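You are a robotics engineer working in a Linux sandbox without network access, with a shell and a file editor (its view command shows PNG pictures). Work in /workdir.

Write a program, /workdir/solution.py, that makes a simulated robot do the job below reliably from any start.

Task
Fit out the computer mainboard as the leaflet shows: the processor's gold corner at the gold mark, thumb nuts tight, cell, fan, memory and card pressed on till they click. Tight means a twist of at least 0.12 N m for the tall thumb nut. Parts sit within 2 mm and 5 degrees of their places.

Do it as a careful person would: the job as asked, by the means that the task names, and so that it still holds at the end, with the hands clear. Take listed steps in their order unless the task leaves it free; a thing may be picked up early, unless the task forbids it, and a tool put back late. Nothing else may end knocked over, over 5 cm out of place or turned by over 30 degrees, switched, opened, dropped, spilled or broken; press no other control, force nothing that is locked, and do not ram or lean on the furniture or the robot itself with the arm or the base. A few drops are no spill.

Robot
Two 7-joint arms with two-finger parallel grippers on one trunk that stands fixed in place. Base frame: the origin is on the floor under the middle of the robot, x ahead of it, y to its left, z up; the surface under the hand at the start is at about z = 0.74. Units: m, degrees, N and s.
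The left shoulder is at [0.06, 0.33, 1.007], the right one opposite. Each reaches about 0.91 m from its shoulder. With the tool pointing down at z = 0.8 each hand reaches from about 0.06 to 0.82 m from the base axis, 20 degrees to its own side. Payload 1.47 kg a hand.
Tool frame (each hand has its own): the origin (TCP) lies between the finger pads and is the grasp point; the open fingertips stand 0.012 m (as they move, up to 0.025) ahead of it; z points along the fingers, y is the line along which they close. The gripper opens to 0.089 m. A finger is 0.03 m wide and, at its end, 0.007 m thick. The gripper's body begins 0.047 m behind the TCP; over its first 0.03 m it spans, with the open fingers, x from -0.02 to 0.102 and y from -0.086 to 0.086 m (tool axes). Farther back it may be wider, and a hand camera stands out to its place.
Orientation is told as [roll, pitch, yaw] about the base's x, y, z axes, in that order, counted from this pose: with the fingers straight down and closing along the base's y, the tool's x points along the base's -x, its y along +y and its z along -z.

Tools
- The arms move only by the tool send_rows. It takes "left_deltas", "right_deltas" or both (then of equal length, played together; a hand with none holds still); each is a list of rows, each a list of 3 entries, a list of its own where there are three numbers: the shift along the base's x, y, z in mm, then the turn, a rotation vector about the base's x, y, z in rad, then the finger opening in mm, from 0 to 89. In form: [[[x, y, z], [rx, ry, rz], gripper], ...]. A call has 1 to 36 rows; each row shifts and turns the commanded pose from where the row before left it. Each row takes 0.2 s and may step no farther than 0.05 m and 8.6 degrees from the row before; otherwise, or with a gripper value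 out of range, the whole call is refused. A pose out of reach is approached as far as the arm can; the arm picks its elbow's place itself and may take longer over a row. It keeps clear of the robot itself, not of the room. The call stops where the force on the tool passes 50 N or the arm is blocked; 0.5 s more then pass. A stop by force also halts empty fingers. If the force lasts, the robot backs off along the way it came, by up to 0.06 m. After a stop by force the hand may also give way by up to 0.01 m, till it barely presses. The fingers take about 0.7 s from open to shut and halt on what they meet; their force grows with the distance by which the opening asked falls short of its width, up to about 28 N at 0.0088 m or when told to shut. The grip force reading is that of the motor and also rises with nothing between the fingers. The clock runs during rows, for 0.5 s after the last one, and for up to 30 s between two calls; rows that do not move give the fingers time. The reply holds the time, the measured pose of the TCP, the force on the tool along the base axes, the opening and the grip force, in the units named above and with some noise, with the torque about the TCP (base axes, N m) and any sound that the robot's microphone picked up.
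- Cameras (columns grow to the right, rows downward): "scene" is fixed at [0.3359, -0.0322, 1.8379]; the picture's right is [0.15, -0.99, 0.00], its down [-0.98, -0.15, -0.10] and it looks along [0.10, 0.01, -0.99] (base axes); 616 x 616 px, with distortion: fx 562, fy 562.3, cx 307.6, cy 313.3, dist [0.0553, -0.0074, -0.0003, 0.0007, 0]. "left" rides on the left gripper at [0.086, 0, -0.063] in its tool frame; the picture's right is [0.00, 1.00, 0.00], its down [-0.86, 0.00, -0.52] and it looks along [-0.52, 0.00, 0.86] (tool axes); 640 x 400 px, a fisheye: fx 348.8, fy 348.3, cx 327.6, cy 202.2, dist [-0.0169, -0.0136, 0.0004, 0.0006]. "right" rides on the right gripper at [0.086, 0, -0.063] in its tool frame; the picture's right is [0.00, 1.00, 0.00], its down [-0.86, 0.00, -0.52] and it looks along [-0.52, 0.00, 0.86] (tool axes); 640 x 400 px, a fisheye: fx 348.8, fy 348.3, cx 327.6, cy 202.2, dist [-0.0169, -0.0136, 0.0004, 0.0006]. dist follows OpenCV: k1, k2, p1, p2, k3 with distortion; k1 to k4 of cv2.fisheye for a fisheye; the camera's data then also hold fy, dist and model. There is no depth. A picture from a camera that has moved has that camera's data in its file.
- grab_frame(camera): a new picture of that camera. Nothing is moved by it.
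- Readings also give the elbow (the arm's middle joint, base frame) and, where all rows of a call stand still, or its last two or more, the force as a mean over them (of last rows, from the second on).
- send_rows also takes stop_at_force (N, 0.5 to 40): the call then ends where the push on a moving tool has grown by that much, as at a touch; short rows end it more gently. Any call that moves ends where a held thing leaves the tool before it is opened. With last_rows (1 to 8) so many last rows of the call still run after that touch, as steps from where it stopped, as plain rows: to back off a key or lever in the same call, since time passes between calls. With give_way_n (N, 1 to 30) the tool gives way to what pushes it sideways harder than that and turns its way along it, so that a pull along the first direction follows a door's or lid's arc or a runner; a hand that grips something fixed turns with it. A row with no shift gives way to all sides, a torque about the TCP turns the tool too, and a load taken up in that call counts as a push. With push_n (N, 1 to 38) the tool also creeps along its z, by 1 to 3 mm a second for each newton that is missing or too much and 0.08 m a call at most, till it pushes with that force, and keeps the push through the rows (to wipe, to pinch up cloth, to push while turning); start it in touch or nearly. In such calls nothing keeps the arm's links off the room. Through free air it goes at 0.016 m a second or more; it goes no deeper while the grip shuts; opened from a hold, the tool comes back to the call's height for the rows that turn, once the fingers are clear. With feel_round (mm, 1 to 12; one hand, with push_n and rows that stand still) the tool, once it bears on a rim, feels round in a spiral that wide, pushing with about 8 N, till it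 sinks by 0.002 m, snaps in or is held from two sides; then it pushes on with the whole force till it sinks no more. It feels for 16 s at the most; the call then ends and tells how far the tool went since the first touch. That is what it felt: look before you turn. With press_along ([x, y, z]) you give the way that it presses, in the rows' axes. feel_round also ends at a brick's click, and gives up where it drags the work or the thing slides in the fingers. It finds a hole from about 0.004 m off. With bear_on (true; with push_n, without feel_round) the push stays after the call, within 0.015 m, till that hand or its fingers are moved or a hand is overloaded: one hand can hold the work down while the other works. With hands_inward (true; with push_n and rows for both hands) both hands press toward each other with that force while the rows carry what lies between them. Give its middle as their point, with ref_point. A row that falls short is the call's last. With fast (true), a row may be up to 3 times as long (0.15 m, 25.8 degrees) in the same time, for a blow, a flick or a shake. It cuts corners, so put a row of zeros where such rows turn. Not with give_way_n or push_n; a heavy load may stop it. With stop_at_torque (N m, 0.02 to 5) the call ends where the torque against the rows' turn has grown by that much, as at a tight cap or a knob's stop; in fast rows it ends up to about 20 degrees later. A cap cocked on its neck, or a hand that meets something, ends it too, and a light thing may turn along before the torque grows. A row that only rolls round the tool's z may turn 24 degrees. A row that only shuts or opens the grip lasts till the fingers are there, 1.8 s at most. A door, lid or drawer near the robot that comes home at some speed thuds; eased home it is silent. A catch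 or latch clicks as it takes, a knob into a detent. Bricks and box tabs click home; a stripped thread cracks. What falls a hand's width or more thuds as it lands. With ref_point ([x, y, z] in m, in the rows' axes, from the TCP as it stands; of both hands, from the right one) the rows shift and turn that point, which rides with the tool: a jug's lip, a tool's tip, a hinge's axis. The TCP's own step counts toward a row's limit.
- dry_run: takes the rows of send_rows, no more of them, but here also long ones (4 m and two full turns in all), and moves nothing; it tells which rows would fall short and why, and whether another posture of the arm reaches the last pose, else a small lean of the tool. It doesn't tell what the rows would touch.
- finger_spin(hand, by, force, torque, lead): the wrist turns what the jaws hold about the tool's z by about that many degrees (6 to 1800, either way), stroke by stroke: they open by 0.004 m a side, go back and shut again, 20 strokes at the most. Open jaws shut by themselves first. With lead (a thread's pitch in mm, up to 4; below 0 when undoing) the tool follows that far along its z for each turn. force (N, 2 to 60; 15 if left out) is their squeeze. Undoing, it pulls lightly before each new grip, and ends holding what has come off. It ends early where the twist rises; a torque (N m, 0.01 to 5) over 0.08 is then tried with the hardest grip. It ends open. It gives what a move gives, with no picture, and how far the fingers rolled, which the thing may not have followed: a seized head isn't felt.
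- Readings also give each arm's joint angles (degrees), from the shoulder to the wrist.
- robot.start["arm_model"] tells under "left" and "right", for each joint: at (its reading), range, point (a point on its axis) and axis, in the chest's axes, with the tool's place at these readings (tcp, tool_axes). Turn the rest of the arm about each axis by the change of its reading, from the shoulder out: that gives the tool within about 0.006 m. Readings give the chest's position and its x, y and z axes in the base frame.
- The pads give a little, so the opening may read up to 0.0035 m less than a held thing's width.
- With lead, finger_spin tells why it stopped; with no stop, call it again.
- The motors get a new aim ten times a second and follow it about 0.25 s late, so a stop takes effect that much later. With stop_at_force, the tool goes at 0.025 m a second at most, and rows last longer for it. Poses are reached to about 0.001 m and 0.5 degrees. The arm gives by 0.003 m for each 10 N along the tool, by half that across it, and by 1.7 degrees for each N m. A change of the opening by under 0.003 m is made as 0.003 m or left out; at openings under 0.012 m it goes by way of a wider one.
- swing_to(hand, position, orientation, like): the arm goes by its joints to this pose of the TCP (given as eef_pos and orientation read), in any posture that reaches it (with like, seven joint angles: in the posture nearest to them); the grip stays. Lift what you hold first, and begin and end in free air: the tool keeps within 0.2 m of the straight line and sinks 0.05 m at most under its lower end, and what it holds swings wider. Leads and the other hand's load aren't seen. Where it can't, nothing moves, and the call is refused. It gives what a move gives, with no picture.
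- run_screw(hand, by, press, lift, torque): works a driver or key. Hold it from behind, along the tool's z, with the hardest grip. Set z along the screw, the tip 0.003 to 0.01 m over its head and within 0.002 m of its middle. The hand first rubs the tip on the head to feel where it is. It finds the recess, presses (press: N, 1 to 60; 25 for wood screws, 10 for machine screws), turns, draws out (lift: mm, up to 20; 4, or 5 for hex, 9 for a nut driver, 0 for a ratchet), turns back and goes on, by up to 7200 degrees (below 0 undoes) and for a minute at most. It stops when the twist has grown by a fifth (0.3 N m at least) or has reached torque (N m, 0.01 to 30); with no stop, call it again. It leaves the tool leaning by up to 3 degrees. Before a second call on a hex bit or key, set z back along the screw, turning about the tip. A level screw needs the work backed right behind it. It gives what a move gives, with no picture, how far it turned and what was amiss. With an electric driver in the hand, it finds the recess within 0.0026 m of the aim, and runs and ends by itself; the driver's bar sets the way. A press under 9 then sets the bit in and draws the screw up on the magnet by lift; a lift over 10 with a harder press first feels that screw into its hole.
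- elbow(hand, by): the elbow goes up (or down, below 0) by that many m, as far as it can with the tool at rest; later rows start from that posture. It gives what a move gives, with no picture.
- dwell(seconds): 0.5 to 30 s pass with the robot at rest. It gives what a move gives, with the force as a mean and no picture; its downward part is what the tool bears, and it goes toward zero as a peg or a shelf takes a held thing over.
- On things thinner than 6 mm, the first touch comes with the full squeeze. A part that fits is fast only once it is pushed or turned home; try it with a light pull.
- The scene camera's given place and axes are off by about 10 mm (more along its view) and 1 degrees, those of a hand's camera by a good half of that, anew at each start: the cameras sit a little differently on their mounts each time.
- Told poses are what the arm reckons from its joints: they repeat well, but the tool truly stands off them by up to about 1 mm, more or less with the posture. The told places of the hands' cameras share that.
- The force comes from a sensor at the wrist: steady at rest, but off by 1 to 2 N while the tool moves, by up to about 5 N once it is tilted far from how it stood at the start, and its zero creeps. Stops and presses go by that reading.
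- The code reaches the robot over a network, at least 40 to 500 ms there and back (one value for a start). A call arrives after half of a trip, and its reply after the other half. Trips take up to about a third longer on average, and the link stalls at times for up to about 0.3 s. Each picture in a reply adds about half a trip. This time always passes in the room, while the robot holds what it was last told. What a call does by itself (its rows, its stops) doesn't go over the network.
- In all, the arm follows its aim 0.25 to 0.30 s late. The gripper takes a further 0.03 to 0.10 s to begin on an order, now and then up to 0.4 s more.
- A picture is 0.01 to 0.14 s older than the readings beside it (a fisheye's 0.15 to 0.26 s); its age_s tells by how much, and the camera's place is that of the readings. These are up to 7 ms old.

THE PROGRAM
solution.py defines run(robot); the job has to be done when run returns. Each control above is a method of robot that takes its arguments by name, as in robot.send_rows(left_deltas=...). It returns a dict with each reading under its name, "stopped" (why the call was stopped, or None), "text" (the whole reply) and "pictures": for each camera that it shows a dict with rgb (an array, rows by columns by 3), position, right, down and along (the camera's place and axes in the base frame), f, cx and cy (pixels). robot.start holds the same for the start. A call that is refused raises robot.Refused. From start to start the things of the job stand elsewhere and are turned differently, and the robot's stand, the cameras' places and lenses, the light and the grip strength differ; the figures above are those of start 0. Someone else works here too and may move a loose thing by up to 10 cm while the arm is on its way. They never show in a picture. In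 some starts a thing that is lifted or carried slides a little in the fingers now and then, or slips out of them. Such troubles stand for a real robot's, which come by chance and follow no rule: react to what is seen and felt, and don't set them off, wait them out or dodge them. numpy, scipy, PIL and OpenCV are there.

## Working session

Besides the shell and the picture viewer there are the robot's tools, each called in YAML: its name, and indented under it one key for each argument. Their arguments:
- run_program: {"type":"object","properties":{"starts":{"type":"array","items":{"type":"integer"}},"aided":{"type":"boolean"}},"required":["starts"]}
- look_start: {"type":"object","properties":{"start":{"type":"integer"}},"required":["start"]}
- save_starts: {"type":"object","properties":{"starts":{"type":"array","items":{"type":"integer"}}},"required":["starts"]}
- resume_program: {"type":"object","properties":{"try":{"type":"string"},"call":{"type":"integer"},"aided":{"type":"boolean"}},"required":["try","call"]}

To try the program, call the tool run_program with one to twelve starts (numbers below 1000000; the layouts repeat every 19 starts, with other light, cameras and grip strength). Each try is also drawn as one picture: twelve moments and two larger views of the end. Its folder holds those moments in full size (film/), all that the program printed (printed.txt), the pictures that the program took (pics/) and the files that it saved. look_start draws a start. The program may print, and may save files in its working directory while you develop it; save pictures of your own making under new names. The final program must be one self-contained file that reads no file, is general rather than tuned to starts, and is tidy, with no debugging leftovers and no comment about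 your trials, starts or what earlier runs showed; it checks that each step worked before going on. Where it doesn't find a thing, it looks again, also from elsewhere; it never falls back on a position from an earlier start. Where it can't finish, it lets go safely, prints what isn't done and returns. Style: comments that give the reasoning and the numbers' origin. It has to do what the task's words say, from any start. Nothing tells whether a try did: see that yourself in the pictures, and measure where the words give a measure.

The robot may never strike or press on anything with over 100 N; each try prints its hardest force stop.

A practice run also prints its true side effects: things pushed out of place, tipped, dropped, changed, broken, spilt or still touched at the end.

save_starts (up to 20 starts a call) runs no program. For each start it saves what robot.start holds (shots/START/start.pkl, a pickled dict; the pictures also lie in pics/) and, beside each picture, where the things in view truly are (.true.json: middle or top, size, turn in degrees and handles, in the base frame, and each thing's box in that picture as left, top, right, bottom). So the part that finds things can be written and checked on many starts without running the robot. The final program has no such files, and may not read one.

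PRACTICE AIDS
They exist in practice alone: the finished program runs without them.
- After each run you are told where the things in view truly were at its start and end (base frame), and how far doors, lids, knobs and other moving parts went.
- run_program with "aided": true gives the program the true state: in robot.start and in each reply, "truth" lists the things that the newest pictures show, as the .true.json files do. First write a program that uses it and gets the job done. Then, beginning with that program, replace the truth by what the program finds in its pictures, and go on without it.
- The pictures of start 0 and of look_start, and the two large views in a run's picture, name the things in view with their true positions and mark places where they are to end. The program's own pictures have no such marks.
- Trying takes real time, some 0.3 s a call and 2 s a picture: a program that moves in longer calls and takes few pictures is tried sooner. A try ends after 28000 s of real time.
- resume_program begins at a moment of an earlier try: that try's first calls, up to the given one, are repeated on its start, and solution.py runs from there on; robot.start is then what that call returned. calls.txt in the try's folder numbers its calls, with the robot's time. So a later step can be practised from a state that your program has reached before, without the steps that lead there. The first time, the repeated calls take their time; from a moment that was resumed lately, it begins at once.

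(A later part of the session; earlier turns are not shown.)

```bash
cd /workdir && sed -n 1,340p src/80_job.py
```

```text
# ---------------------------------------------------------------------------
# The job
# ---------------------------------------------------------------------------


class Seat:
    """Where the parts of a kind go on the board, and four heights of their foot there: clear of
    all that is in the way, low enough to have entered, where it is let go, and at home.
    A part that is pressed home while it is held gets at most this push (N)."""

    def __init__(self, places, clear, entered, release, home, push=0):
        self.places = [np.array(place, float) for place in places]
        self.clear, self.entered, self.release, self.home, self.push = clear, entered, release, home, push


# In the leaflet's order. The heights come from lowering each part till it touches. The fan clicks
# at about 19 N, a stick at 12 to 19 N and the card at 5 N; from 27 N on, they slide in the fingers.
SEATS = {
    PROCESSOR: Seat([SOCKET], 8, 6.8, 3.1, 3.1),
    CELL: Seat([HOLDER], 8, 6, 2.2, 1),
    SPACER: Seat(STUDS, 28.5, 20, 4, 0),
    SINK: Seat([SOCKET], 24, 12, 7.4, 7.4),
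    NUT: Seat(STUDS, 28.5, 22, 18.7, 13.7),
    FAN: Seat([SOCKET], 49, 44.5, 41, 41, push=30),
    STICK: Seat([(x, 21.4) for x in MEMORY_SLOTS], 15, 10.5, 1, 1, push=21),
    CARD: Seat([(-22, CARD_SLOT)], 12, 5, 0.7, 0.7, push=21),
}

# Big and plain things come first, so that they are blanked out when the small ones are sought.
SEARCH_ORDER = LEAFLET, PEG_MAT, CLIP_MAT, STICK, CARD, FAN, SINK, PROCESSOR, NUT, CELL, SPACER
# Small parts are first sought within this distance of the peg mat, on which they are laid out.
NEAR_PEG_MAT = {PROCESSOR: 120, NUT: 270, CELL: 110, SPACER: 280}
CONVINCING = 8  # the least evidence for a find

# Places for the hand cameras that together cover the table. The fingers hide a part of each
# picture, so when something is missing, the table is looked over again from shifted places.
SURVEY = np.array([(740, 60), (770, 400), (600, 360), (440, 420), (440, 270), (360, 120),
                   (750, -270), (600, -240), (470, -270), (440, -180), (360, -40)])
SURVEY_SHIFTS = np.array([(50, -70), (-60, 70), (0, 0)])
OVER_THE_BOARD = (-25, 75), (-25, -75), (-100, 0)  # from its middle; they look behind all its tall parts
PERCHES = 4, 16, 24, 34, 46, 58, 72  # heights over the table at which a fallen part may come to rest

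# Offsets (mm) at which a part is tried in turn; the seats take a part from about 0.7 mm off.
TRIALS = [(0, 0), (0, 0), (0, 0), *circle(0, 0, 0.9, 4), *circle(0, 0, 1.8, 6)]
ATTEMPTS = 16  # for each part

PITCH = 0.8  # mm a turn; the studs are M5


class Unfinished(Exception):
    """The job can't go on."""


class Job:
    def __init__(self, robot):
        self.scene = Scene()
        self.arms = left, right = Arm(robot, 'left'), Arm(robot, 'right')
        left.partner, right.partner = right, left
        self.free = {kind: list(seat.places) for kind, seat in SEATS.items()}  # the places not yet filled
        self.doubted = []  # finds that a closer look didn't bear out
        self.lost = []  # things to be looked for, each where it was last known to be
        self.upset = set()  # the kinds of which one may have toppled
        self.fumbles = 0  # grips that have failed in a row
        self.board_views = {}  # the board as it looked before the present kind of part was brought to it

    # -- Getting about --------------------------------------------------------

    def room(self, arm, tools):
        """The least room round the hand and its load at each of these poses."""
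        obstacles = np.concatenate([self.scene.solids(), arm.partner.solids_at(arm.partner.pose)])
        return gaps(arm.solids_at(np.asarray(tools)), obstacles).min((1, 2))

    def travel(self, arm, goal):
        """Goes up, swings across at the least height that leaves room all the way, and comes down."""
        ways = []
        for z in np.arange(min(arm.pose[2, 3], goal[2, 3], 1080), 1100, 20):
            start = arm.raised(arm.pose, z)
            first, last = arm.chain.solve([start, arm.raised(goal, z)])
            if np.isfinite(last).all():
                path = np.linspace(np.where(np.isnan(first), arm.joints, first), last, 30)
                ways.append((self.room(arm, arm.chain.forward(path)[0]).min(), start, path))
                if ways[-1][0] > 14:
                    break
        room, start, path = max(ways, key=lambda way: way[0], default=(0, None, None))
        if room > 3 and apart(start, arm.pose)[0] > 1:
            arm.move(start)
        # The robot refuses a swing that strays far from the straight line; a third of it doesn't.
        if room <= 3 or not (arm.swing(path[-1]) or all(map(arm.swing, path[9::10]))):
            raise Setback(f'the {arm.name} arm has no free way')
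        arm.move(goal)

    def park(self, arm):
        if apart(arm.pose, arm.parking)[0] > 10:
            self.travel(arm, arm.parking)

    def look_down(self, x, y, z=1000.0, arm=None):
        """A picture from over this place, or from as near as the arm on that side gets."""
        arm = arm or self.arms[bool(y < 0)]
        self.park(arm.partner)
        arm.jaws = 20.0  # at this opening the fingers hide the least
        # Nearer, the wrist would meet the trunk, and farther to the right, the forearm the wall.
        self.travel(arm, arm.raised(overhead(np.clip(x, 360, 780), np.clip(y, -300, 560), z), 0))
        return arm.look()

    def looks(self, places, z=1000.0, arm=None):
        """Pictures from over those of these places that can be got to, each under its place's number."""
        views = {}
        for number, place in enumerate(places):
            with contextlib.suppress(Setback):
                views[number] = self.look_down(*place, z, arm)
        return views

    # -- Calibrating ----------------------------------------------------------

    def calibrate(self, arm):
        """Finds the board, and from it how the camera really sits on this hand."""
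        side = 1 if arm.name == 'left' else -1
        for x, y in (560, 30 + 40 * side), (660, 30 + 40 * side), (620, 30 - 60 * side), (520, 30 + 160 * side):
            with contextlib.suppress(Setback):
                if self.calibrate_from(arm, self.look_down(x, y, 1080, arm)):
                    return
        raise Unfinished('the mainboard was not found')

    def calibrate_from(self, arm, overview):
        board = board_in(overview)
        if board is None:
            return False
        views, sightings = [overview], [(overview.tool, inv(overview.pose) @ board)]
        arm.camera.mount, board = hand_and_eye(sightings, levelled(board))
        self.scene.board = levelled(board)
        # Turning the tool tells where the camera sits, and shifting it tells how it is turned.
        for yaw, aside in (45, 35), (130, -35), (-130, 35), (-45, -35):
            out = board[:2, 3] + (-25, aside) - arm.chain.shoulder[:2]
            place = arm.chain.shoulder[:2] + out * min(1, 660 / norm(out))
            bearing = np.degrees(np.arctan2(out[1], out[0]))
            with contextlib.suppress(Setback):
                self.travel(arm, shift(*place, TABLE_Z + TRAY + 95) @ hand(bearing + yaw))
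            view = arm.look()
            seen = board_near(view, board, 24)
            if seen is not None:
                views.append(view)
                sightings.append((view.tool, inv(view.pose) @ seen))
                arm.camera.mount, board = hand_and_eye(sightings, board)
        if len(views) < 4:
            return False
        # The pictures tell heights to only about 2 mm; a touch tells them far better.
        too_high = self.touch_table(arm, bare_spots(views, board)) - TABLE_Z
        board, agreement = polish(arm.camera, views, shift(z=too_high) @ levelled(board))
        if agreement > 0.6:
            arm.camera.balance = arm.camera.balance * colour_balance(views, board)
            arm.count_heights_from(too_high)
            self.scene.board = levelled(board)
        return agreement > 0.6

    def touch_table(self, arm, spots):
        """The table's height as this arm reads it."""
        for spot in spots[:30:6]:
            arm.jaws = 0.0
            touching = shift(*spot) @ hand(0) @ shift(z=-tip_z(0))
            self.travel(arm, shift(z=60) @ touching)
            if not arm.steer(shift(z=5) @ touching, pace=3, stop_at_force=5):
                arm.send(arm.still(12), push_n=4)
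            height = arm.pose[2, 3] - tip_z(0)
            arm.move(shift(z=60) @ touching)
            if abs(height - TABLE_Z) < 2.5:  # else something lies there; the cell is the thinnest, at 3.2 mm
                return height
        return TABLE_Z

    # -- Keeping track of things ----------------------------------------------

    def missing(self, kind):
        return (len(self.free[kind]) if kind in SEATS else 1) > len(self.scene.loose(kind))

    def note(self, thing):
        """Adds a find to the scene if it is convincing, and tells whether it is."""
        convincing = thing is not None and thing.evidence > CONVINCING
        if convincing:
            self.scene.things.append(self.scene.settle(thing) if thing.kind in SEATS else thing)
        return convincing

    def find(self, kind, views, areas):
        """Finds one more such thing on the table, in the first of these areas that has one."""
        known = self.scene.known() + [thing for thing in self.doubted if thing.kind is kind]
        rests = kind.fallen if kind in self.upset else kind.rests
        return any(self.note(search(kind, rests, views, self.scene.floor, known, *area)) for area in areas)

    def look_over_board(self):
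        return self.looks(self.scene.board[:2, 3] + OVER_THE_BOARD, arm=self.arms[0])

    def find_propped(self, kind, views, known, centre, radius):
        """Finds such a part at whatever height and slant it has come to rest."""
        return self.note(best_of(search(kind, kind.propped, views, level(TABLE_Z + height), known, centre, radius)
                                 for height in PERCHES))

    def find_on_board(self, kind):
        """Finds such a part on or beside the board, where it is told from the clutter by being new."""
        views = [view.since(self.board_views[number], TABLE_Z + TRAY)
                 for number, view in self.look_over_board().items() if number in self.board_views]
        known = [thing for thing in self.scene.known() + self.doubted if thing.kind is kind]
        return self.find_propped(kind, views, known, place_of(self.scene.board), 190)

    def survey(self, places):
        """Looks the table over from these places, and finds whatever is missing from the scene."""
        views = self.looks(places).values()
        board = place_of(self.scene.board)
        for kind in SEARCH_ORDER:
            areas = [(board + (190, 0, 0), 200)] if kind is LEAFLET else [(board, 700)]
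            if kind in NEAR_PEG_MAT:
                areas[:0] = [(place_of(mat.pose), NEAR_PEG_MAT[kind] + more)
                             for mat in self.scene.loose(PEG_MAT) for more in (0, 150)]
            while self.missing(kind) and self.find(kind, views, areas):
                pass

    def seek(self, thing):
        """Looks for a thing that is no longer where it was, and may have fallen or rolled away."""
        kind, place = thing.kind, thing.middle
        self.upset.add(kind)
        if self.missing(kind) and norm(place[:2] - self.scene.board[:2, 3]) < 170:
            self.find_on_board(kind)
        if self.missing(kind):
            views = self.looks(place[:2] + [(-20, 50), (-20, -50)], 980).values()
            if not self.find(kind, views, [(place, 60), (place, 150), (place, 260)]):
                known = [thing for thing in self.scene.known() + self.doubted if thing.kind in (kind, MAINBOARD)]
                self.find_propped(kind, views, known, place, 100)

    def close_ups(self, arm, tool):
        """Pictures from beside this grip and from over it, where the hand then stays."""
        self.park(arm.partner)
        hover = shift(z=HOVER) @ tool
        beside = (tool @ shift(*aside, -70) for aside in ((0, 45), (0, -45), (30, 0), (-30, 0)))
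        free = (pose for pose in beside if arm.reaches(pose)[0] and self.room(arm, [pose])[0] > 10)
        self.travel(arm, next(free, hover))
        views = [arm.look()]
        arm.move(shift(z=max(0, arm.aim[2, 3] - hover[2, 3])) @ hover, hover)
        return views + [arm.look()]

    def examine(self, arm, thing, tool):
        """Looks closely at the thing that is to be taken with this grip, and returns it as it really lies."""
        kind, views = thing.kind, self.close_ups(arm, tool)
        self.scene.things.remove(thing)
        known, floor, rests = self.scene.known(), self.scene.floor, kind.fallen if thing.rest.flat else kind.rests
        # What lies awkwardly shows differently from each side, so the pictures of it are gathered.
        older = thing.views if thing.looks or thing.rest.flat else []
        if thing.rest.propped:
            others = [other for other in known if other.kind is kind]
            seen = search(kind, kind.propped, views, level(thing.foot[2]), others, thing.foot, CLOSE_BY, thing, older)
        else:
            seen = search(kind, rests, views, floor, known, thing.foot, CLOSE_BY, thing, older)
        lately = share([matches(v, kind.shape, inv(v.pose) @ seen.pose) for v in seen.views[:2]]) if seen else 0
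        if lately < 0.6:
            # Someone may have moved it, by 100 mm at the most.
            far = search(kind, rests, views, floor, known, thing.foot, 130)
            moved = far and far.share > max(0.55, lately) and not (seen and alike(far, seen))
            seen = far if moved else seen if lately > 0.8 * kind.share else None
        if not seen:
            self.doubted.append(thing)
            self.lost.append(thing)
            raise Setback(f'the {kind.name} is not where it was')
        seen.looks = thing.looks + 1
        self.scene.things.append(self.scene.settle(seen))
        return seen

    def sight_board(self, arm, view):
        """Brings the board's pose up to date from this picture."""
        bare = view.without(self.scene.fitted() + ([arm.held] if arm.load else []))
        board = levelled(self.scene.board)
        seen, agreement = refine(BOARD, [bare], board, [5, 5, 0.5, 0.1, 0.1, 3], (10, 6, 4, 3, 2))
        if agreement < 0.4:
            seen = board_near(bare, board, 110)
            if seen is None:
                raise Setback('the mainboard does not show where it was')
        self.scene.board = seen

    def sight_load(self, arm, own, foreign=None):
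        """Brings the held thing's pose in the hand up to date, from this hand's picture and perhaps
        one of the other's. Returns the thing's pose as that other arm reckons it, since the two
        differ by about a millimetre."""
        shape, pads = arm.load.kind.shape, shift(z=tip_z(arm.grip.width) - 4)
        foreign = foreign and foreign.without([arm], 0)

        def fit(x, z, pitch):
            def in_tool(change):
                return pads @ step(change[:6] + (x, 0, z, 0, pitch, 0)) @ inv(pads) @ arm.load.pose

            def from_beside(change):
                return inv(foreign.pose) @ shift(*change[6:]) @ arm.pose @ in_tool(change)

            sightings = [(own, shape, lambda change: inv(arm.camera.mount) @ in_tool(change))]
            if foreign:
                sightings.append((foreign, shape, from_beside))
            # The pads leave the thing free to slide and turn only in their own plane.
            change, counts = adjust(sightings, [1.5, 0.3, 2 if foreign else 0.7, 0.4, 2, 0.4, 0.8, 0.8, 0.8])
            return share(counts) - 0.03 * any((x, z, pitch)), in_tool(change), shift(*change[6:])

        # One picture can't tell a slide along the fingers from one across them; two can, even a long one.
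        slides = [(0, 0, 0), *(5 * np.eye(3)), *(-5 * np.eye(3))] if foreign else [(0, 0, 0)]
        if arm.load.kind in (PROCESSOR, CELL):  # so little of these is held that they pivot easily
            slides += [(0, 0, -7), (0, 0, 7)]
        _, arm.load.pose, mismatch = max((fit(*slide) for slide in slides), key=lambda found: found[0])
        return mismatch @ arm.held.pose

    def show_load(self, arm):
        """Holds the part upright before the other hand's camera, which sees from the side how it sits."""
        helper, side = arm.partner, 1 if arm.name == 'right' else -1
        tool = turn(z=-yaw_of(inv(arm.load.pose))) @ inv(arm.load.pose)
        tool[:3, 3] = 450, -30 * side, 865
        self.travel(arm, tool)
        helper.jaws = 20.0
        self.travel(helper, shift(450, 95 * side, 840) @ hand(-90 * side, 65))
        self.sight_load(arm, arm.look(), helper.look())
        helper.move(helper.aim @ shift(z=-40))
        self.park(helper)

    # -- Taking a part --------------------------------------------------------

    def easiest(self, things, only_aside=False):
        """Of these parts the one with the easiest plan, and that plan, or None."""
        best = None
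        for thing in things:
            places = np.array([shift(*place, SEATS[thing.kind].release) for place in self.free[thing.kind]])
            plan = plan_for(self.scene, self.arms, thing, places, only_aside)
            if plan and (not best or plan.cost < best[1].cost):
                best = thing, plan
            if best and best[1].cost < DETOUR:
                break
        return best

    def choose(self, kind):
        """The part of this kind that is easiest to fit, or else one that is in its way, and its
        plan. Without a plan, the part is to be nudged."""
        for again, offset in enumerate([None, *SURVEY_SHIFTS]):
            if again:
                # What can't even be nudged may be a false find, so at first it is passed over.
                self.doubted = self.doubted + self.scene.loose(kind) if again == 1 else []
                self.scene.things = [thing for thing in self.scene.things if thing.kind is not kind]
                if kind in self.upset:
                    self.find_on_board(kind)
                if self.missing(kind):
```

```bash
cd /workdir && sed -n 340,660p src/80_job.py
```

```text
                if self.missing(kind):
                    self.survey(SURVEY + offset)
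            parts = self.scene.loose(kind)
            best = self.easiest(parts)
            if best and self.fumbles < 3:
                return best
            for part in [best[0]] if best else parts:
                if nudge_for(self.scene, self.arms, part):
                    return part, None
            neighbours = [thing for thing in self.scene.things if self.free.get(thing.kind) and thing.kind is not kind
                          and any(gaps(thing.solids, part.solids).min() < 35 for part in parts)]
            best = best or self.easiest(neighbours, only_aside=True)
            if best:
                return best
        raise Unfinished(f'neither hand can take the {kind.name}' if parts else f'no {kind.name} was found')

    def nudge(self, thing):
        """Pushes the thing a little way, unless it has first to be looked at closely."""
        arm, arm.jaws, first, last = nudge_for(self.scene, self.arms, thing)
        if not thing.looks:
            self.examine(arm, thing, first)
            return
        self.park(arm.partner)
        self.travel(arm, shift(z=HOVER) @ first)
        self.scene.things.remove(thing)
        self.scene.snags.append(first)
        self.lost.append(thing)
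        self.fumbles = 0
        if not arm.steer(first, pace=2, stop_at_force=4):
            arm.steer(last, pace=1.5, stop_at_force=5)
        arm.move(shift(*2 * unit(place_of(first) - place_of(last))) @ arm.pose, shift(z=HOVER) @ arm.pose, pace=10)

    def pick_up(self, thing, plan):
        arm, grip, kind = plan.arm, plan.grip, thing.kind
        arm.jaws = grip.open
        seen = self.examine(arm, thing, plan.start @ grip.pose)
        part = Thing(kind, kind.aligned(seen.pose, plan.start))
        distance, angle = apart(part.pose, plan.start)
        obstacles = self.scene.solids(but=seen)
        free = np.isfinite(effort(arm, np.array([part.pose @ grip.pose]), gripper(grip.open, grip.width), obstacles)[0])
        if not free and distance < min(seen.looks, 3) and angle < 8 * min(seen.looks, 2):
            part.pose = plan.start  # in a tight place, the planned grip is as good as the picture
        elif not free or distance > 8 or angle > 15:
            self.fumbles += seen.looks > 2
            raise Setback(f'the {kind.name} lies otherwise than it seemed')
        self.scene.things.remove(seen)
        tool = part.pose @ grip.pose
        blocked = arm.steer(shift(z=HOVER - 10) @ tool) or arm.steer(shift(z=8) @ tool, pace=3, stop_at_force=5)
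        # Round the cell's pedestal there is nothing to touch, so the fingertips go to its foot by the
        # readings. Any lower, they would land on its holder's rim and drop it in from too high.
        perched = kind is CELL and not seen.rest.flat
        if not blocked and arm.steer(shift(z=-0.3 if perched else -1.5 * grip.feel) @ tool, pace=0.6, stop_at_force=3):
            blocked = arm.pose[2, 3] > tool[2, 3] + 3
            arm.move(shift(z=0.5) @ arm.pose)
        elif not blocked and perched and arm.pose[2, 3] > tool[2, 3] - 0.4:
            arm.steer(shift(z=-0.6) @ arm.pose, stop_at_force=3)
        # No part weighs more than 2 N, so one that holds the hand back is caught on something.
        if blocked or not arm.take_hold(part, grip) or arm.move(shift(z=20) @ arm.aim, pace=4, stop_at_force=10):
            arm.release(grip.open)
            arm.move(shift(z=HOVER) @ tool)
            self.scene.snags.append(tool)
            self.lost.append(seen)
            self.fumbles += 1
            raise Setback(f'the fingers did not get hold of the {kind.name}')
        self.fumbles = 0
        arm.move(shift(z=HOVER - 20) @ arm.aim)

    def hand_over(self, giver, hold, given, taken):
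        kind, taker = giver.load.kind, giver.partner
        self.travel(giver, given @ inv(giver.load.pose))
        self.sight_load(giver, giver.look())
        taker.jaws = hold.open
        tool = kind.aligned(giver.held.pose, taken) @ hold.pose
        self.travel(taker, tool @ shift(z=-80))
        taker.move(tool @ shift(z=-30))
        part = Thing(kind, kind.aligned(self.sight_load(giver, giver.look(), taker.look()), taken))
        tool = part.pose @ hold.pose
        taker.steer(tool @ shift(z=-20))
        if taker.steer(tool, pace=1.5, stop_at_force=5) or not taker.take_hold(part, hold):
            taker.set_jaws(hold.open)
            raise Setback(f'the {taker.name} hand did not get hold of the {kind.name}')
        giver.release(giver.grip.open)
        giver.move(giver.aim @ shift(z=-30), pace=10)
        self.sight_load(taker, taker.look(), giver.look())
        giver.move(giver.aim @ shift(z=-50))
        self.park(giver)

    def put_down(self, arm, goal):
        """Lays the held thing on the table at this pose."""
        self.park(arm.partner)
        self.travel(arm, shift(z=HOVER) @ goal @ inv(arm.load.pose))
        self.sight_load(arm, arm.look())
        tool = goal @ inv(arm.load.pose)
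        if not arm.steer(shift(z=8) @ tool, pace=3, stop_at_force=5):
            arm.steer(shift(z=-4) @ tool, pace=0.7, stop_at_force=3)
        self.lost.append(arm.held)  # it may yet roll or topple
        arm.leave(arm.grip.open)

    # -- Fitting a part -------------------------------------------------------

    def insert(self, arm, place):
        """Lowers the held part into its seat, given as a pose on the board, and lets go."""
        kind = arm.load.kind
        seat = SEATS[kind]

        def tool(height, offset=(0, 0)):
            return self.scene.board @ shift(*offset, height - place[2, 3]) @ place @ inv(arm.load.pose)

        def foot():
            return (inv(self.scene.board) @ arm.held.pose)[2, 3]

        def sight():
            view = arm.look()
            self.sight_board(arm, view)
            self.sight_load(arm, view)

        doubtful = kind is STICK  # it is so long that a degree of tilt, which one camera misses, jams it
        for trial, offset in enumerate(TRIALS):
            if doubtful:
                self.show_load(arm)
                if trial and self.room_for_hand(arm, tool(seat.release)) < -1.5:
                    raise Setback(f'the {kind.name} has slid too far in the fingers')
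            if doubtful or not trial:
                self.travel(arm, tool(seat.clear + 25))
                sight()
            arm.move(tool(seat.clear + 12))
            arm.steer(tool(seat.clear + 7))
            sight()
            if not arm.reaches(tool(seat.release))[0]:
                raise Setback(f'the {kind.name} sits in the fingers so that the arm falls short')
            arm.steer(tool(seat.clear + 3, offset))
            arm.steer(tool(seat.clear, offset))
            arm.steer(tool((seat.entered if seat.push else seat.release) - 1, offset), pace=0.7, stop_at_force=4)
            entered = foot() < seat.entered
            if entered and (not seat.push or arm.press(seat.push)):
                arm.leave(arm.grip.release)
                return
            arm.move(shift(z=seat.clear + 3 - foot()) @ arm.pose, pace=3)
            doubtful = entered or trial % 4 == 1
        raise Setback(f'the {kind.name} does not go in')

    def room_for_hand(self, arm, tool):
        return gaps(solids(tool, gripper(arm.opening)), self.scene.solids()).min()

    def press_cell(self, arm, home):
        """The fingers that hold the cell land on its holder, so it is pressed with their tips
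        afterwards. Tells whether it has clicked."""
        ways = choices([arm], CELL, [self.scene.board @ home], FINGERTIPS, self.scene.solids())
        if not ways:
            return False
        (_, grip), (_, cell) = min(ways.items(), key=lambda way: way[1][0])
        arm.jaws, clicks = 0.0, arm.clicks
        with contextlib.suppress(Setback):
            self.travel(arm, shift(z=20) @ cell @ grip.pose)
            arm.steer(shift(z=4) @ cell @ grip.pose, pace=3, stop_at_force=5)
            arm.press(27)  # it clicks at about 20 N
            arm.move(shift(z=HOVER) @ cell @ grip.pose)
        return arm.clicks > clicks

    def stroke_for(self, nut):
        """The arm and the tool's poses, 7.5 degrees apart and clockwise, for the best stroke at this nut."""
        best = np.inf, None, None, None
        turns = np.array([turn(z=-angle) for angle in np.arange(0, 360, 7.5)])
        for arm, grip in itertools.product(self.arms, (grip for grip in GRIPS[NUT] if grip.use == FIT)):
            tools = nut @ turns @ grip.pose
            cost = effort(arm, tools, gripper(grip.open, grip.width), self.scene.solids())
            for first, count in itertools.product(range(len(turns)), (29, 23, 17, 13, 9, 6)):
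                run = (first + np.arange(count)) % len(turns)
                total = cost[run].max() + grip.cost + 60 / count + (arm.pose[2, 3] > 950)
                if total < best[0]:
                    best = total, arm, grip, tools[run]
        if best[1] is None:
            raise Unfinished('neither hand can turn the thumb nut')
        return best[1:]

    def tighten(self, home):
        """Runs the nut down its stud and tightens it. The fingers stay at the height of its home."""
        arm, grip, tools = self.stroke_for(self.scene.board @ home)
        self.park(arm.partner)
        arm.jaws = grip.open
        before = self.scene.board
        self.travel(arm, shift(z=30) @ tools[0])
        self.sight_board(arm, arm.look())
        tools = self.scene.board @ inv(before) @ tools
        arm.steer(shift(z=19) @ tools[0])
        try:
            return not arm.steer(tools[0], pace=1.5, stop_at_force=5) and self.run_down(arm, grip, tools)
        finally:
            arm.release(grip.open)
            arm.move(shift(z=HOVER) @ arm.pose)

    def run_down(self, arm, grip, tools):
        """Turns the nut stroke by stroke, and tells whether the twist has stopped three in a row."""
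        upright = tools[0, 2, 2] < -0.999
        turned, stops = 0.0, 0
        while turned < 9 * 360:  # its 5 mm take a little over 6 turns
            arm.set_jaws(grip.shut)
            if abs(arm.opening - grip.width) > 3.5:
                return False
            # The twist is asked with a margin, and slowly, as the arm follows its stop 0.25 s late.
            pace = 3 if stops else 7.5 if not upright else 22.5 if turned < 5 * 360 else 15
            angle = min(7.5 * (len(tools) - 1), 35 * pace)
            start, axis = arm.pose, arm.aim if upright else arm.aim @ inv(grip.pose) @ shift(z=40)
            sinking = angle / 360 * PITCH
            stopped = arm.orbit(axis, -angle, -sinking, pace, stop_at_torque=0.2 if stops else 0.1)
            stops = stops + 1 if stopped else 0
            if stops == 3:
                return True
            if stopped:
                angle = (yaw_of(start) - yaw_of(arm.pose) + 20) % 360 - 20
            turned += angle
            arm.set_jaws(grip.open)
            arm.orbit(arm.aim if upright else axis, angle, sinking, 22.5 if upright else 7.5)
            if stopped or apart(arm.pose, tools[0])[0] > 1.2:
                arm.steer(tools[0])
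        return False

    def shows_at_home(self, arm, kind, home):
        """Whether the part shows at home, from where the hand is or else from above."""
        x, y, _ = place_of(self.scene.board @ home)
        for look in arm.look, lambda: self.look_down(x - 30, y, 960, arm):
            with contextlib.suppress(Setback):
                view = look()
                self.sight_board(arm, view)
                wanted = self.scene.board @ home
                pose, agreement = refine(kind.shape, [view], wanted, [1.5, 1.5, 1, 1, 1, 2])
                distance, angle = apart(kind.aligned(pose, wanted), wanted)
                # A processor that rides on its socket's rim also fits fairly well, but better when tilted.
                tilts = [turn(z=side) @ shift(1.5, 0, 1.2) @ turn(y=-4) @ turn(z=-side) for side in ALL_ROUND]
                riding = max((refine(kind.shape, [view], wanted @ tilt, [1.5, 1.5, 1, 4, 4, 2])[1]
                              for tilt in tilts if kind is PROCESSOR), default=0)
                if agreement > max(0.4, riding - 0.05) and distance < 2 and angle < 5:
                    return True
        return False

    def secure(self, arm, kind, home):
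        """Does what is left to do to a part that has been let go in its seat, and tells whether it
        is fast there. A click or the twist tells that; otherwise a picture has to."""
        if kind is CELL:
            return self.press_cell(arm, home)
        for _ in range(3 if kind is NUT else 0):
            with contextlib.suppress(Setback):
                if self.tighten(home):
                    return True
        return bool(SEATS[kind].push) or self.shows_at_home(arm, kind, home)

    def attempt(self, kind):
        """Fits one more part of this kind and says so, or, if none lies well for that, shifts one."""
        thing, plan = self.choose(kind)
        if not plan:
            self.nudge(thing)
            return False
        self.pick_up(thing, plan)
        arm, place = plan.arm, inv(self.scene.board) @ plan.goal
        if plan.handover:
            self.hand_over(arm, *plan.handover)
            arm = arm.partner
        if not plan.final:
            self.put_down(arm, plan.goal)
            return False
        self.insert(arm, place)
        home = shift(z=SEATS[kind].home - place[2, 3]) @ place
        if not self.secure(arm, kind, home):
            self.lost.append(Thing(kind, self.scene.board @ home))
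            raise Setback(f'the {kind.name} has not stayed in its place')
        self.scene.mounted.append((kind, home))
        self.free[kind] = [free for free in self.free[kind] if norm(free - place[:2, 3]) > 3]
        return True

    def free_hands(self):
        """Draws the hands apart, and lays down what they hold."""
        if apart(*(arm.pose for arm in self.arms))[0] < 150:
            for arm in sorted(self.arms, key=lambda arm: bool(arm.load)):
                arm.move(arm.pose @ shift(z=-60), pace=15)
        for arm in self.arms:
            if arm.load:
                self.put_down(arm, resting_place(self.scene, arm))

    def fit(self, kind):
        """Fits one more part of this kind, whatever goes wrong on the way."""
        for _ in range(ATTEMPTS):
            try:
                self.free_hands()
                while self.lost:
                    self.seek(self.lost.pop())
                if self.attempt(kind):
                    return
            except Setback as setback:
                print(f'{setback}; trying again')
                if isinstance(setback, Slipped):
                    self.lost.append(setback.thing)
        raise Unfinished(f'the {kind.name} could not be fitted')

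    def work(self):
        for arm in reversed(self.arms):
            self.calibrate(arm)
        self.survey(SURVEY)
        for kind in SEATS:
            self.board_views = self.look_over_board()
            while self.free[kind]:
                self.fit(kind)

    def withdraw(self):
        for arm in 2 * self.arms:  # twice, as one arm may bar the other's way
            with contextlib.suppress(Setback):
                self.free_hands()
                self.park(arm)


def run(robot):
    job = Job(robot)
    try:
        job.work()
    except Unfinished as reason:
        undone = ', '.join(f'{len(free)} x {kind.name}' for kind, free in job.free.items() if free)
        print(f'Stopped, as {reason}. Not done: {undone}')
    job.withdraw()
```

```bash
cd /workdir && cat src/40_arm.py src/45_calibrate.py
```

```text
# ---------------------------------------------------------------------------
# The arms
# ---------------------------------------------------------------------------

FINGERS_DOWN = np.diag([-1.0, 1.0, -1.0, 1.0])
# The stated place of a hand camera; its axes are the picture's right, down and along.
STATED_MOUNT = shift(86.3, 0, -63) @ turn(y=-31.15) @ turn(z=90)
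WIDE_OPEN = 88.0
HOVER = 45.0  # from this high over a grip, the camera sees the part past the fingertips
RIGHTMOST_ELBOW = -390.0  # the wall on the right stands as near as 0.49 m, and the elbow is thick


def hand(yaw, lean=0.0):
    """Tool axes with the fingers down and the camera towards this bearing. A lean turns the
    tool about the line along which it closes, and raises the camera's side."""
    return turn(z=yaw + 180) @ FINGERS_DOWN @ turn(y=lean)


# Out of the other arm's way, and higher than anything on the table.
PARKING = {'left': shift(330, 380, 980) @ hand(0), 'right': shift(330, -320, 980) @ hand(0)}


class Chain:
    """An arm's kinematics, for many postures at once."""

    def __init__(self, start, name):
        model = start['arm_model'][name]
        chest = shift(*np.multiply(start['chest position'], 1000))
        chest[:3, :3] = np.transpose(start['chest axes'])
        self.zero, self.range = np.array(model['at']), np.array(model['range'])
        self.points = apply(chest, np.multiply(model['point'], 1000))
        self.axes = unit(model['axis'] @ chest[:3, :3].T)
        tool = shift(*np.multiply(model['tcp'], 1000))
        tool[:3, :3] = Rotation.from_matrix(np.transpose(model['tool_axes'])).as_matrix()
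        self.tool = chest @ tool
        self.shoulder = self.points[1]

    def forward(self, joints):
        """The tool's poses, and the joints' points and axes."""
        turns = np.radians(joints - self.zero)[..., None] * self.axes
        turns = Rotation.from_rotvec(turns.reshape(-1, 3)).as_matrix().reshape(-1, 7, 3, 3)
        links = np.tile(np.eye(4), (len(joints), 7, 1, 1))
        links[..., :3, :3] = turns
        links[..., :3, 3] = self.points - np.einsum('njab,jb->nja', turns, self.points)
        for j in range(1, 7):
            links[:, j] = links[:, j - 1] @ links[:, j]
        points = np.einsum('njab,jb->nja', links[..., :3, :3], self.points) + links[..., :3, 3]
        return links[:, 6] @ self.tool, points, np.einsum('njab,jb->nja', links[..., :3, :3], self.axes)

    def solve(self, poses):
        """Joint angles for these poses, with the elbow up, where it is clear of the room. NaN
        where a pose is out of reach."""
        poses = np.asarray(poses).reshape(-1, 4, 4)
        out = poses[:, :3, 3] - 250 * poses[:, :3, 2] - self.shoulder
        bearing = np.degrees(np.arctan2(out[:, 1], out[:, 0]))
        # With the wrist high and near, the elbow is behind the shoulder, and turning the arm inward
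        # would swing it out against the wall. So there the upper arm's roll does the turning.
        folded = np.clip((400 - norm(out - 300 * UP, axis=1)) / 50, 0, 1)
        joints = np.tile([0.0, 20, 0, 90, 0, 70, 0], (len(poses), 1))
        joints[:, 2] = folded * (bearing - 10 * np.sign(self.shoulder[1]))
        joints[:, 0] = bearing - joints[:, 2]
        moving = [0, 1, 3, 4, 5]
        for _ in range(25):
            # The last joint only rolls the tool, so first the TCP and the tool's z are met.
            tools, points, axes = self.forward(joints)
            miss = np.c_[poses[:, :3, 3] - tools[:, :3, 3], 300 * (poses[:, :3, 2] - tools[:, :3, 2])]
            if np.abs(miss).max() < 0.05:
                break
            slopes = np.concatenate([np.cross(axes, tools[:, None, :3, 3] - points),
                                     300 * np.cross(axes, tools[:, None, :3, 2])], -1)[:, moving]
            damped = slopes @ slopes.transpose(0, 2, 1) + 100 * np.eye(5)
            change = np.linalg.solve(damped, slopes @ miss[..., None])[..., 0]
            joints[:, moving] += np.degrees(change / np.maximum(1, np.abs(change).max(1, keepdims=True) / 0.4))
        x, wanted = tools[:, :3, 0], poses[:, :3, 0]
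        joints[:, 6] = np.degrees(np.arctan2(np.sum(np.cross(x, wanted) * axes[:, 6], 1), np.sum(x * wanted, 1)))
        inside = ((joints > self.range[:, 0] + 4) & (joints < self.range[:, 1] - 4)).all(1)
        inside &= points[:, 3, 1] > RIGHTMOST_ELBOW
        joints[~inside | (norm(miss, axis=1) > 0.5)] = np.nan
        return joints


class Camera:
    def __init__(self):
        self.mount = STATED_MOUNT
        self.balance = np.ones(3, np.float32)


class Setback(Exception):
    """A step has gone wrong, but may be tried anew."""


class Slipped(Setback):
    def __init__(self, thing):
        super().__init__(f'the {thing.kind.name} has slipped out of the fingers')
        self.thing = thing


class Arm:
    """One arm with its hand camera, its latest readings and what it holds."""

    def __init__(self, robot, name):
        self.robot, self.name, self.partner = robot, name, None
        self.chain, self.camera = Chain(robot.start, name), Camera()
        self.parking = PARKING[name]
        self.too_high = 0.0  # by so much its heights read too high
        self.load = self.grip = None  # the held thing, in the tool's frame, and how it is held
        self.clicks = 0
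        self.take_readings(robot.start)
        self.aim = self.pose  # the commanded pose, from which the rows count
        self.jaws = min(self.opening, WIDE_OPEN)  # the commanded opening

    def take_readings(self, reply):
        def reading(key):
            return np.array(reply[f'{self.name}_{key}'], float)

        self.pose = shift(*1000 * reading('eef_pos') - self.too_high * UP)
        self.pose[:3, :3] = Rotation.from_euler('xyz', reading('orientation'), degrees=True).as_matrix()
        self.pose = self.pose @ FINGERS_DOWN
        self.opening, self.joints, self.force = 1000 * reading('opening'), reading('joint angles'), reading('ft_force')

    def read(self, reply, pushed=False):
        """Takes in the reply to a move of this arm, and tells why it was stopped, if it was."""
        for arm in self, self.partner:
            arm.take_readings(reply)
        self.clicks += bool(re.search('heard:.*(snap|click)', reply['text']))
        # A stop or a push moves the commanded pose, too.
        if reply['stopped'] or pushed:
            self.aim = self.pose
        for arm in self, self.partner:
            # The pads give by 3.5 mm at the most, and empty jaws shut farther.
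            told = arm is self and 'left the tool' in str(reply['stopped'])
            if arm.load and (arm.opening < arm.grip.width - 4.5 or told):
                thing, arm.load = arm.held, None
                raise Slipped(thing)
        return reply['stopped']

    def count_heights_from(self, too_high):
        self.too_high += too_high
        self.pose, self.aim = shift(z=-too_high) @ self.pose, shift(z=-too_high) @ self.aim

    @property
    def held(self):
        return Thing(self.load.kind, self.pose @ self.load.pose)

    @property
    def solids(self):
        return solids(self.pose, gripper(self.opening))

    def solids_at(self, tools):
        """The hand and its load at these poses."""
        if not self.load:
            return solids(tools, gripper(max(self.jaws, self.opening), min(self.jaws, self.opening)))
        return np.concatenate([solids(tools, gripper(self.opening)),
                               solids(tools @ self.load.pose, self.load.kind.shape.boxes)], -3)

    def look(self):
        picture = self.robot.grab_frame(camera=self.name)['pictures'][self.name]
        # The camera's axes are told to more digits than the tool's angles.
        axes = np.transpose([picture[key] for key in ('right', 'down', 'along')])
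        tool = self.pose.copy()
        tool[:3, :3] = Rotation.from_matrix(axes).as_matrix() @ STATED_MOUNT[:3, :3].T
        return View(picture, tool, self.opening, self.camera)

    def reaches(self, poses):
        return np.isfinite(self.chain.solve(poses)[:, 0])

    def raised(self, pose, z):
        """This pose at least so high, and drawn in or out as far as the arm's reach then demands."""
        inward = unit((self.chain.shoulder - place_of(pose)) * [1, 1, 0])
        rise = max(0, z - pose[2, 3]) * UP
        poses = [shift(*(by * inward + rise)) @ pose for by in (0, 10, 25, 50, 90, -30, -70, -120)]
        return poses[self.reaches(poses).argmax()]

    def rows(self, start, end, pace=40.0):
        """The rows of a straight move, with this many mm in each."""
        travel, rotation = place_of(end) - place_of(start), turn_between(start, end)
        count = int(np.ceil(max(norm(travel) / pace, np.degrees(norm(rotation)) / 8, 1e-3)))
        return [[(travel / count).tolist(), (rotation / count).tolist(), self.jaws]] * count

    def still(self, count=1):
        return [[[0, 0, 0], [0, 0, 0], self.jaws]] * count

    def send(self, rows, **options):
        """Plays the rows, and tells whether one of the stops in the options has ended them."""
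        for first in range(0, len(rows), 36):
            for travel, rotation, _ in rows[first:first + 36]:
                place = place_of(self.aim)
                self.aim = shift(*place + travel) @ turn(*np.degrees(rotation)) @ shift(*-place) @ self.aim
            reply = self.robot.send_rows(**{f'{self.name}_deltas': rows[first:first + 36]}, **options)
            if self.read(reply, 'push_n' in options):
                if not options:
                    raise Setback(f'the {self.name} arm was {reply["stopped"]}')
                return True
        return False

    def move(self, *way, pace=40.0, **options):
        """Goes through these poses."""
        rows = [row for a, b in zip((self.aim, *way), way) for row in self.rows(a, b, pace)]
        return self.send(rows + self.still(2), **options)

    def steer(self, pose, pace=40.0, **options):
        """Goes on to this pose from the measured one. Friction leaves the arm about 0.6 mm behind
        its aim, so this is more exact than move, as long as the arm keeps its direction."""
        return self.send(self.rows(self.pose, pose, pace) + self.still(2), **options)

    def orbit(self, centre, angle, rise, pace, **options):
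        """Turns about the vertical through the centre, by at most this many degrees in each row."""
        about, count = shift(*place_of(centre)), int(np.ceil(max(abs(angle) / pace, 1e-3)))
        way = [about @ shift(z=rise * part) @ turn(z=angle * part) @ inv(about) @ self.aim
               for part in np.linspace(0, 1, count + 1)]
        rows = [[(place_of(b) - place_of(a)).tolist(), [0, 0, np.radians(angle / count)], self.jaws]
                for a, b in zip(way, way[1:])]
        return self.send(rows + self.still(), **options)

    def swing(self, joints):
        """Goes by its joints to this posture, and tells whether the robot found a way there."""
        pose = self.chain.forward(joints[None])[0][0]
        position = (place_of(pose) + self.too_high * UP) / 1000
        angles = Rotation.from_matrix((pose @ FINGERS_DOWN)[:3, :3]).as_euler('xyz', degrees=True)
        try:
            reply = self.robot.swing_to(hand=self.name, position=position.tolist(), orientation=angles.tolist(),
                                        like=joints.tolist())
        except self.robot.Refused:
            return False
        self.aim = pose
        if self.read(reply):
            raise Setback(f'the {self.name} arm was {reply["stopped"]}')
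        return True

    def set_jaws(self, opening):
        self.jaws = float(np.clip(opening, 0, WIDE_OPEN))
        self.read(self.robot.send_rows(**{f'{self.name}_deltas': self.still(3)}))

    def take_hold(self, thing, grip):
        """Shuts the jaws on the thing, and tells whether they found its width."""
        self.set_jaws(grip.shut)
        if not -3.5 < self.opening - grip.width < 2:
            return False
        # The jaws centre the thing and square it up; a shift and a turn in their own plane remain.
        miss = inv(self.pose) @ thing.pose @ grip.pose
        miss = shift(miss[0, 3], 0, miss[2, 3]) @ turn(y=np.degrees(np.arctan2(miss[0, 2], miss[2, 2])))
        self.load, self.grip = Thing(thing.kind, miss @ inv(grip.pose)), grip
        return True

    def release(self, opening):
        self.load = None
        self.set_jaws(opening)

    def leave(self, opening):
        """Lets go of a part that has been set down, and rises clear of it."""
        self.release(opening)
        # Fingertips that stand on the processor's rim would catch its edges and draw it up.
        if self.grip.play < 6:
            self.move(shift(z=3) @ self.pose, pace=1.5)
            self.set_jaws(self.grip.width + 16)
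        self.move(shift(z=10) @ self.pose, pace=3)
        self.move(shift(z=HOVER - 10) @ self.aim)

    def press(self, limit):
        """Pushes down till something clicks, or with this force, and tells whether it did."""
        clicks, unloaded, start = self.clicks, self.force, self.pose
        outward = unit((place_of(self.pose) - self.chain.shoulder) * [1, 1, 0])
        for _ in range(25):
            force = self.force - unloaded
            # A part clicks a millimetre or two before it is home, so it is pushed on firmly.
            if force[2] > (16 if self.clicks > clicks else limit):
                break
            # The joints give so that a push downward also pushes outward and tilts the tool, which
            # would jam the part. So the aim gives way to the side force, a fifth of each step goes
            # inward, and the tilt is taken back.
            down = 3.0 if force[2] > 3 else 1.5
            travel = 0.2 * force * [1, 1, 0] - down * (UP + 0.2 * outward * (force[2] > 2))
            rotation = 0.5 * turn_between(self.pose, start) * [1, 1, 0]
            self.send([[(travel / 2).tolist(), (rotation / 2).tolist(), self.jaws]] * 2 + self.still())
        self.move(self.pose, pace=4)
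        return self.clicks > clicks


# ---------------------------------------------------------------------------
# Finding the board, and calibrating the hand cameras on it
# ---------------------------------------------------------------------------

LOOKING_DOWN = 31.0  # the lean at which a hand camera looks straight down


def overhead(x, y, z, yaw=0.0):
    """The tool's pose that has the camera here, looking straight down."""
    axes = hand(yaw, LOOKING_DOWN)
    return shift(*(np.array([x, y, z]) - place_of(axes @ STATED_MOUNT))) @ axes


def board_in(view):
    """The board's pose as this picture alone tells it, or None. It is the largest green thing."""
    grid = lattice(250, 950, -450, 550, 3)
    colours, shown = view.plan(at_height(grid, TABLE_Z + TRAY))
    green = shown & (colours @ GREEN > 0.06 * (colours.mean(-1) + 20))
    green = cv2.morphologyEx(green.astype(np.uint8), cv2.MORPH_CLOSE, np.ones((7, 7), np.uint8))
    count, labels, sizes, _ = cv2.connectedComponentsWithStats(green)
    if count < 2:
        return None
    middle, _, angle = cv2.minAreaRect(grid[labels == 1 + sizes[1:, 4].argmax()].astype(np.float32))
    fits = [refine(BOARD, [view], shift(*middle, TABLE_Z + TRAY) @ turn(z=angle + 90 * quarter), [8, 8, 15, 1, 1, 4],
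                   (12, 8, 5, 3, 2)) for quarter in range(4)]
    pose, agreement = max(fits, key=lambda fit: fit[1])
    return pose if agreement > 0.45 else None


def board_near(view, pose, radius):
    """The board's pose in a picture whose camera may be off by this radius, or None."""
    offsets = lattice(-radius, radius, -radius, radius, 2).reshape(-1, 2)
    best = offsets[np.argsort(-sweep(BOARD, view, pose, offsets, 2.5))[[0, 4, 12]]]
    fits = [refine(BOARD, [view], shift(*offset) @ pose, [4, 4, 8, 1, 1, 2], (10, 6, 4, 3, 2)) for offset in best]
    pose, agreement = max(fits, key=lambda fit: fit[1])
    return pose if agreement > 0.45 else None


def hand_and_eye(sightings, board):
    """The mount and the board's level pose that explain these pairs of a tool pose and the
    board's pose in the camera's frame."""
    corners = at_height(np.array(square(0, 0, 80), float), 0.0)

    def misses(x):
        mount, pose = STATED_MOUNT @ step(x[:6]), board @ step([*x[6:9], 0, 0, x[9]])
        return np.concatenate([(apply(tool @ mount @ seen, corners) - apply(pose, corners)).ravel()
                               for tool, seen in sightings] + [x[:3] / 8, x[3:6] / 0.8])

    x = least_squares(misses, np.zeros(10), loss='soft_l1').x
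    return STATED_MOUNT @ step(x[:6]), board @ step([*x[6:9], 0, 0, x[9]])


def polish(camera, views, board):
    """Fits the camera's mount and the board's place on the table to the edges in all these pictures."""
    mount = camera.mount

    def flat(x):
        return board @ step([*x[6:9], 0, 0, x[9]])

    sightings = [(view, BOARD, lambda x, tool=view.tool: inv(tool @ mount @ step(x[:6])) @ flat(x)) for view in views]
    x, counts = adjust(sightings, [3, 3, 3, 0.5, 0.5, 0.5, 3, 3, 0, 1], (6, 4, 3, 2))
    camera.mount = mount @ step(x[:6])
    return flat(x), share(counts)


def levelled(board):
    """The board's pose, put flat on the table."""
    return shift(*board[:2, 3], TABLE_Z + TRAY) @ turn(z=yaw_of(board))


def colour_balance(views, board):
    """The gains that make the rim of the board's steel tray the slightly bluish grey that it is."""
    rim = [place for along in range(-90, 91, 6) for side in (-102, 102) for place in ((along, side), (side, along))]
    rim = apply(board, at_height(np.array(rim, float), -9.0))
    colour = np.median(np.concatenate([view.colours(rim) for view in views]), 0)
    return np.float32(colour.mean() / colour * [0.98, 0.99, 1.03])


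def bare_spots(views, board):
    """Places on the table before the board, those with the plainest surroundings first."""
    grid = at_height(lattice(-260, -100, -140, 140, 2) + board[:2, 3], TABLE_Z)
    clutter = np.inf
    for view in views:
        colours, shown = view.plan(grid)
        edges = norm(cv2.morphologyEx(colours, cv2.MORPH_GRADIENT, np.ones((3, 3))), axis=-1)
        edges = np.where(shown, edges, 1000).astype(np.float32)
        clutter = np.minimum(clutter, cv2.dilate(edges, np.ones((33, 33)), borderValue=1000))
    return grid[::8, ::8].reshape(-1, 3)[np.argsort(clutter[::8, ::8].ravel())]
```

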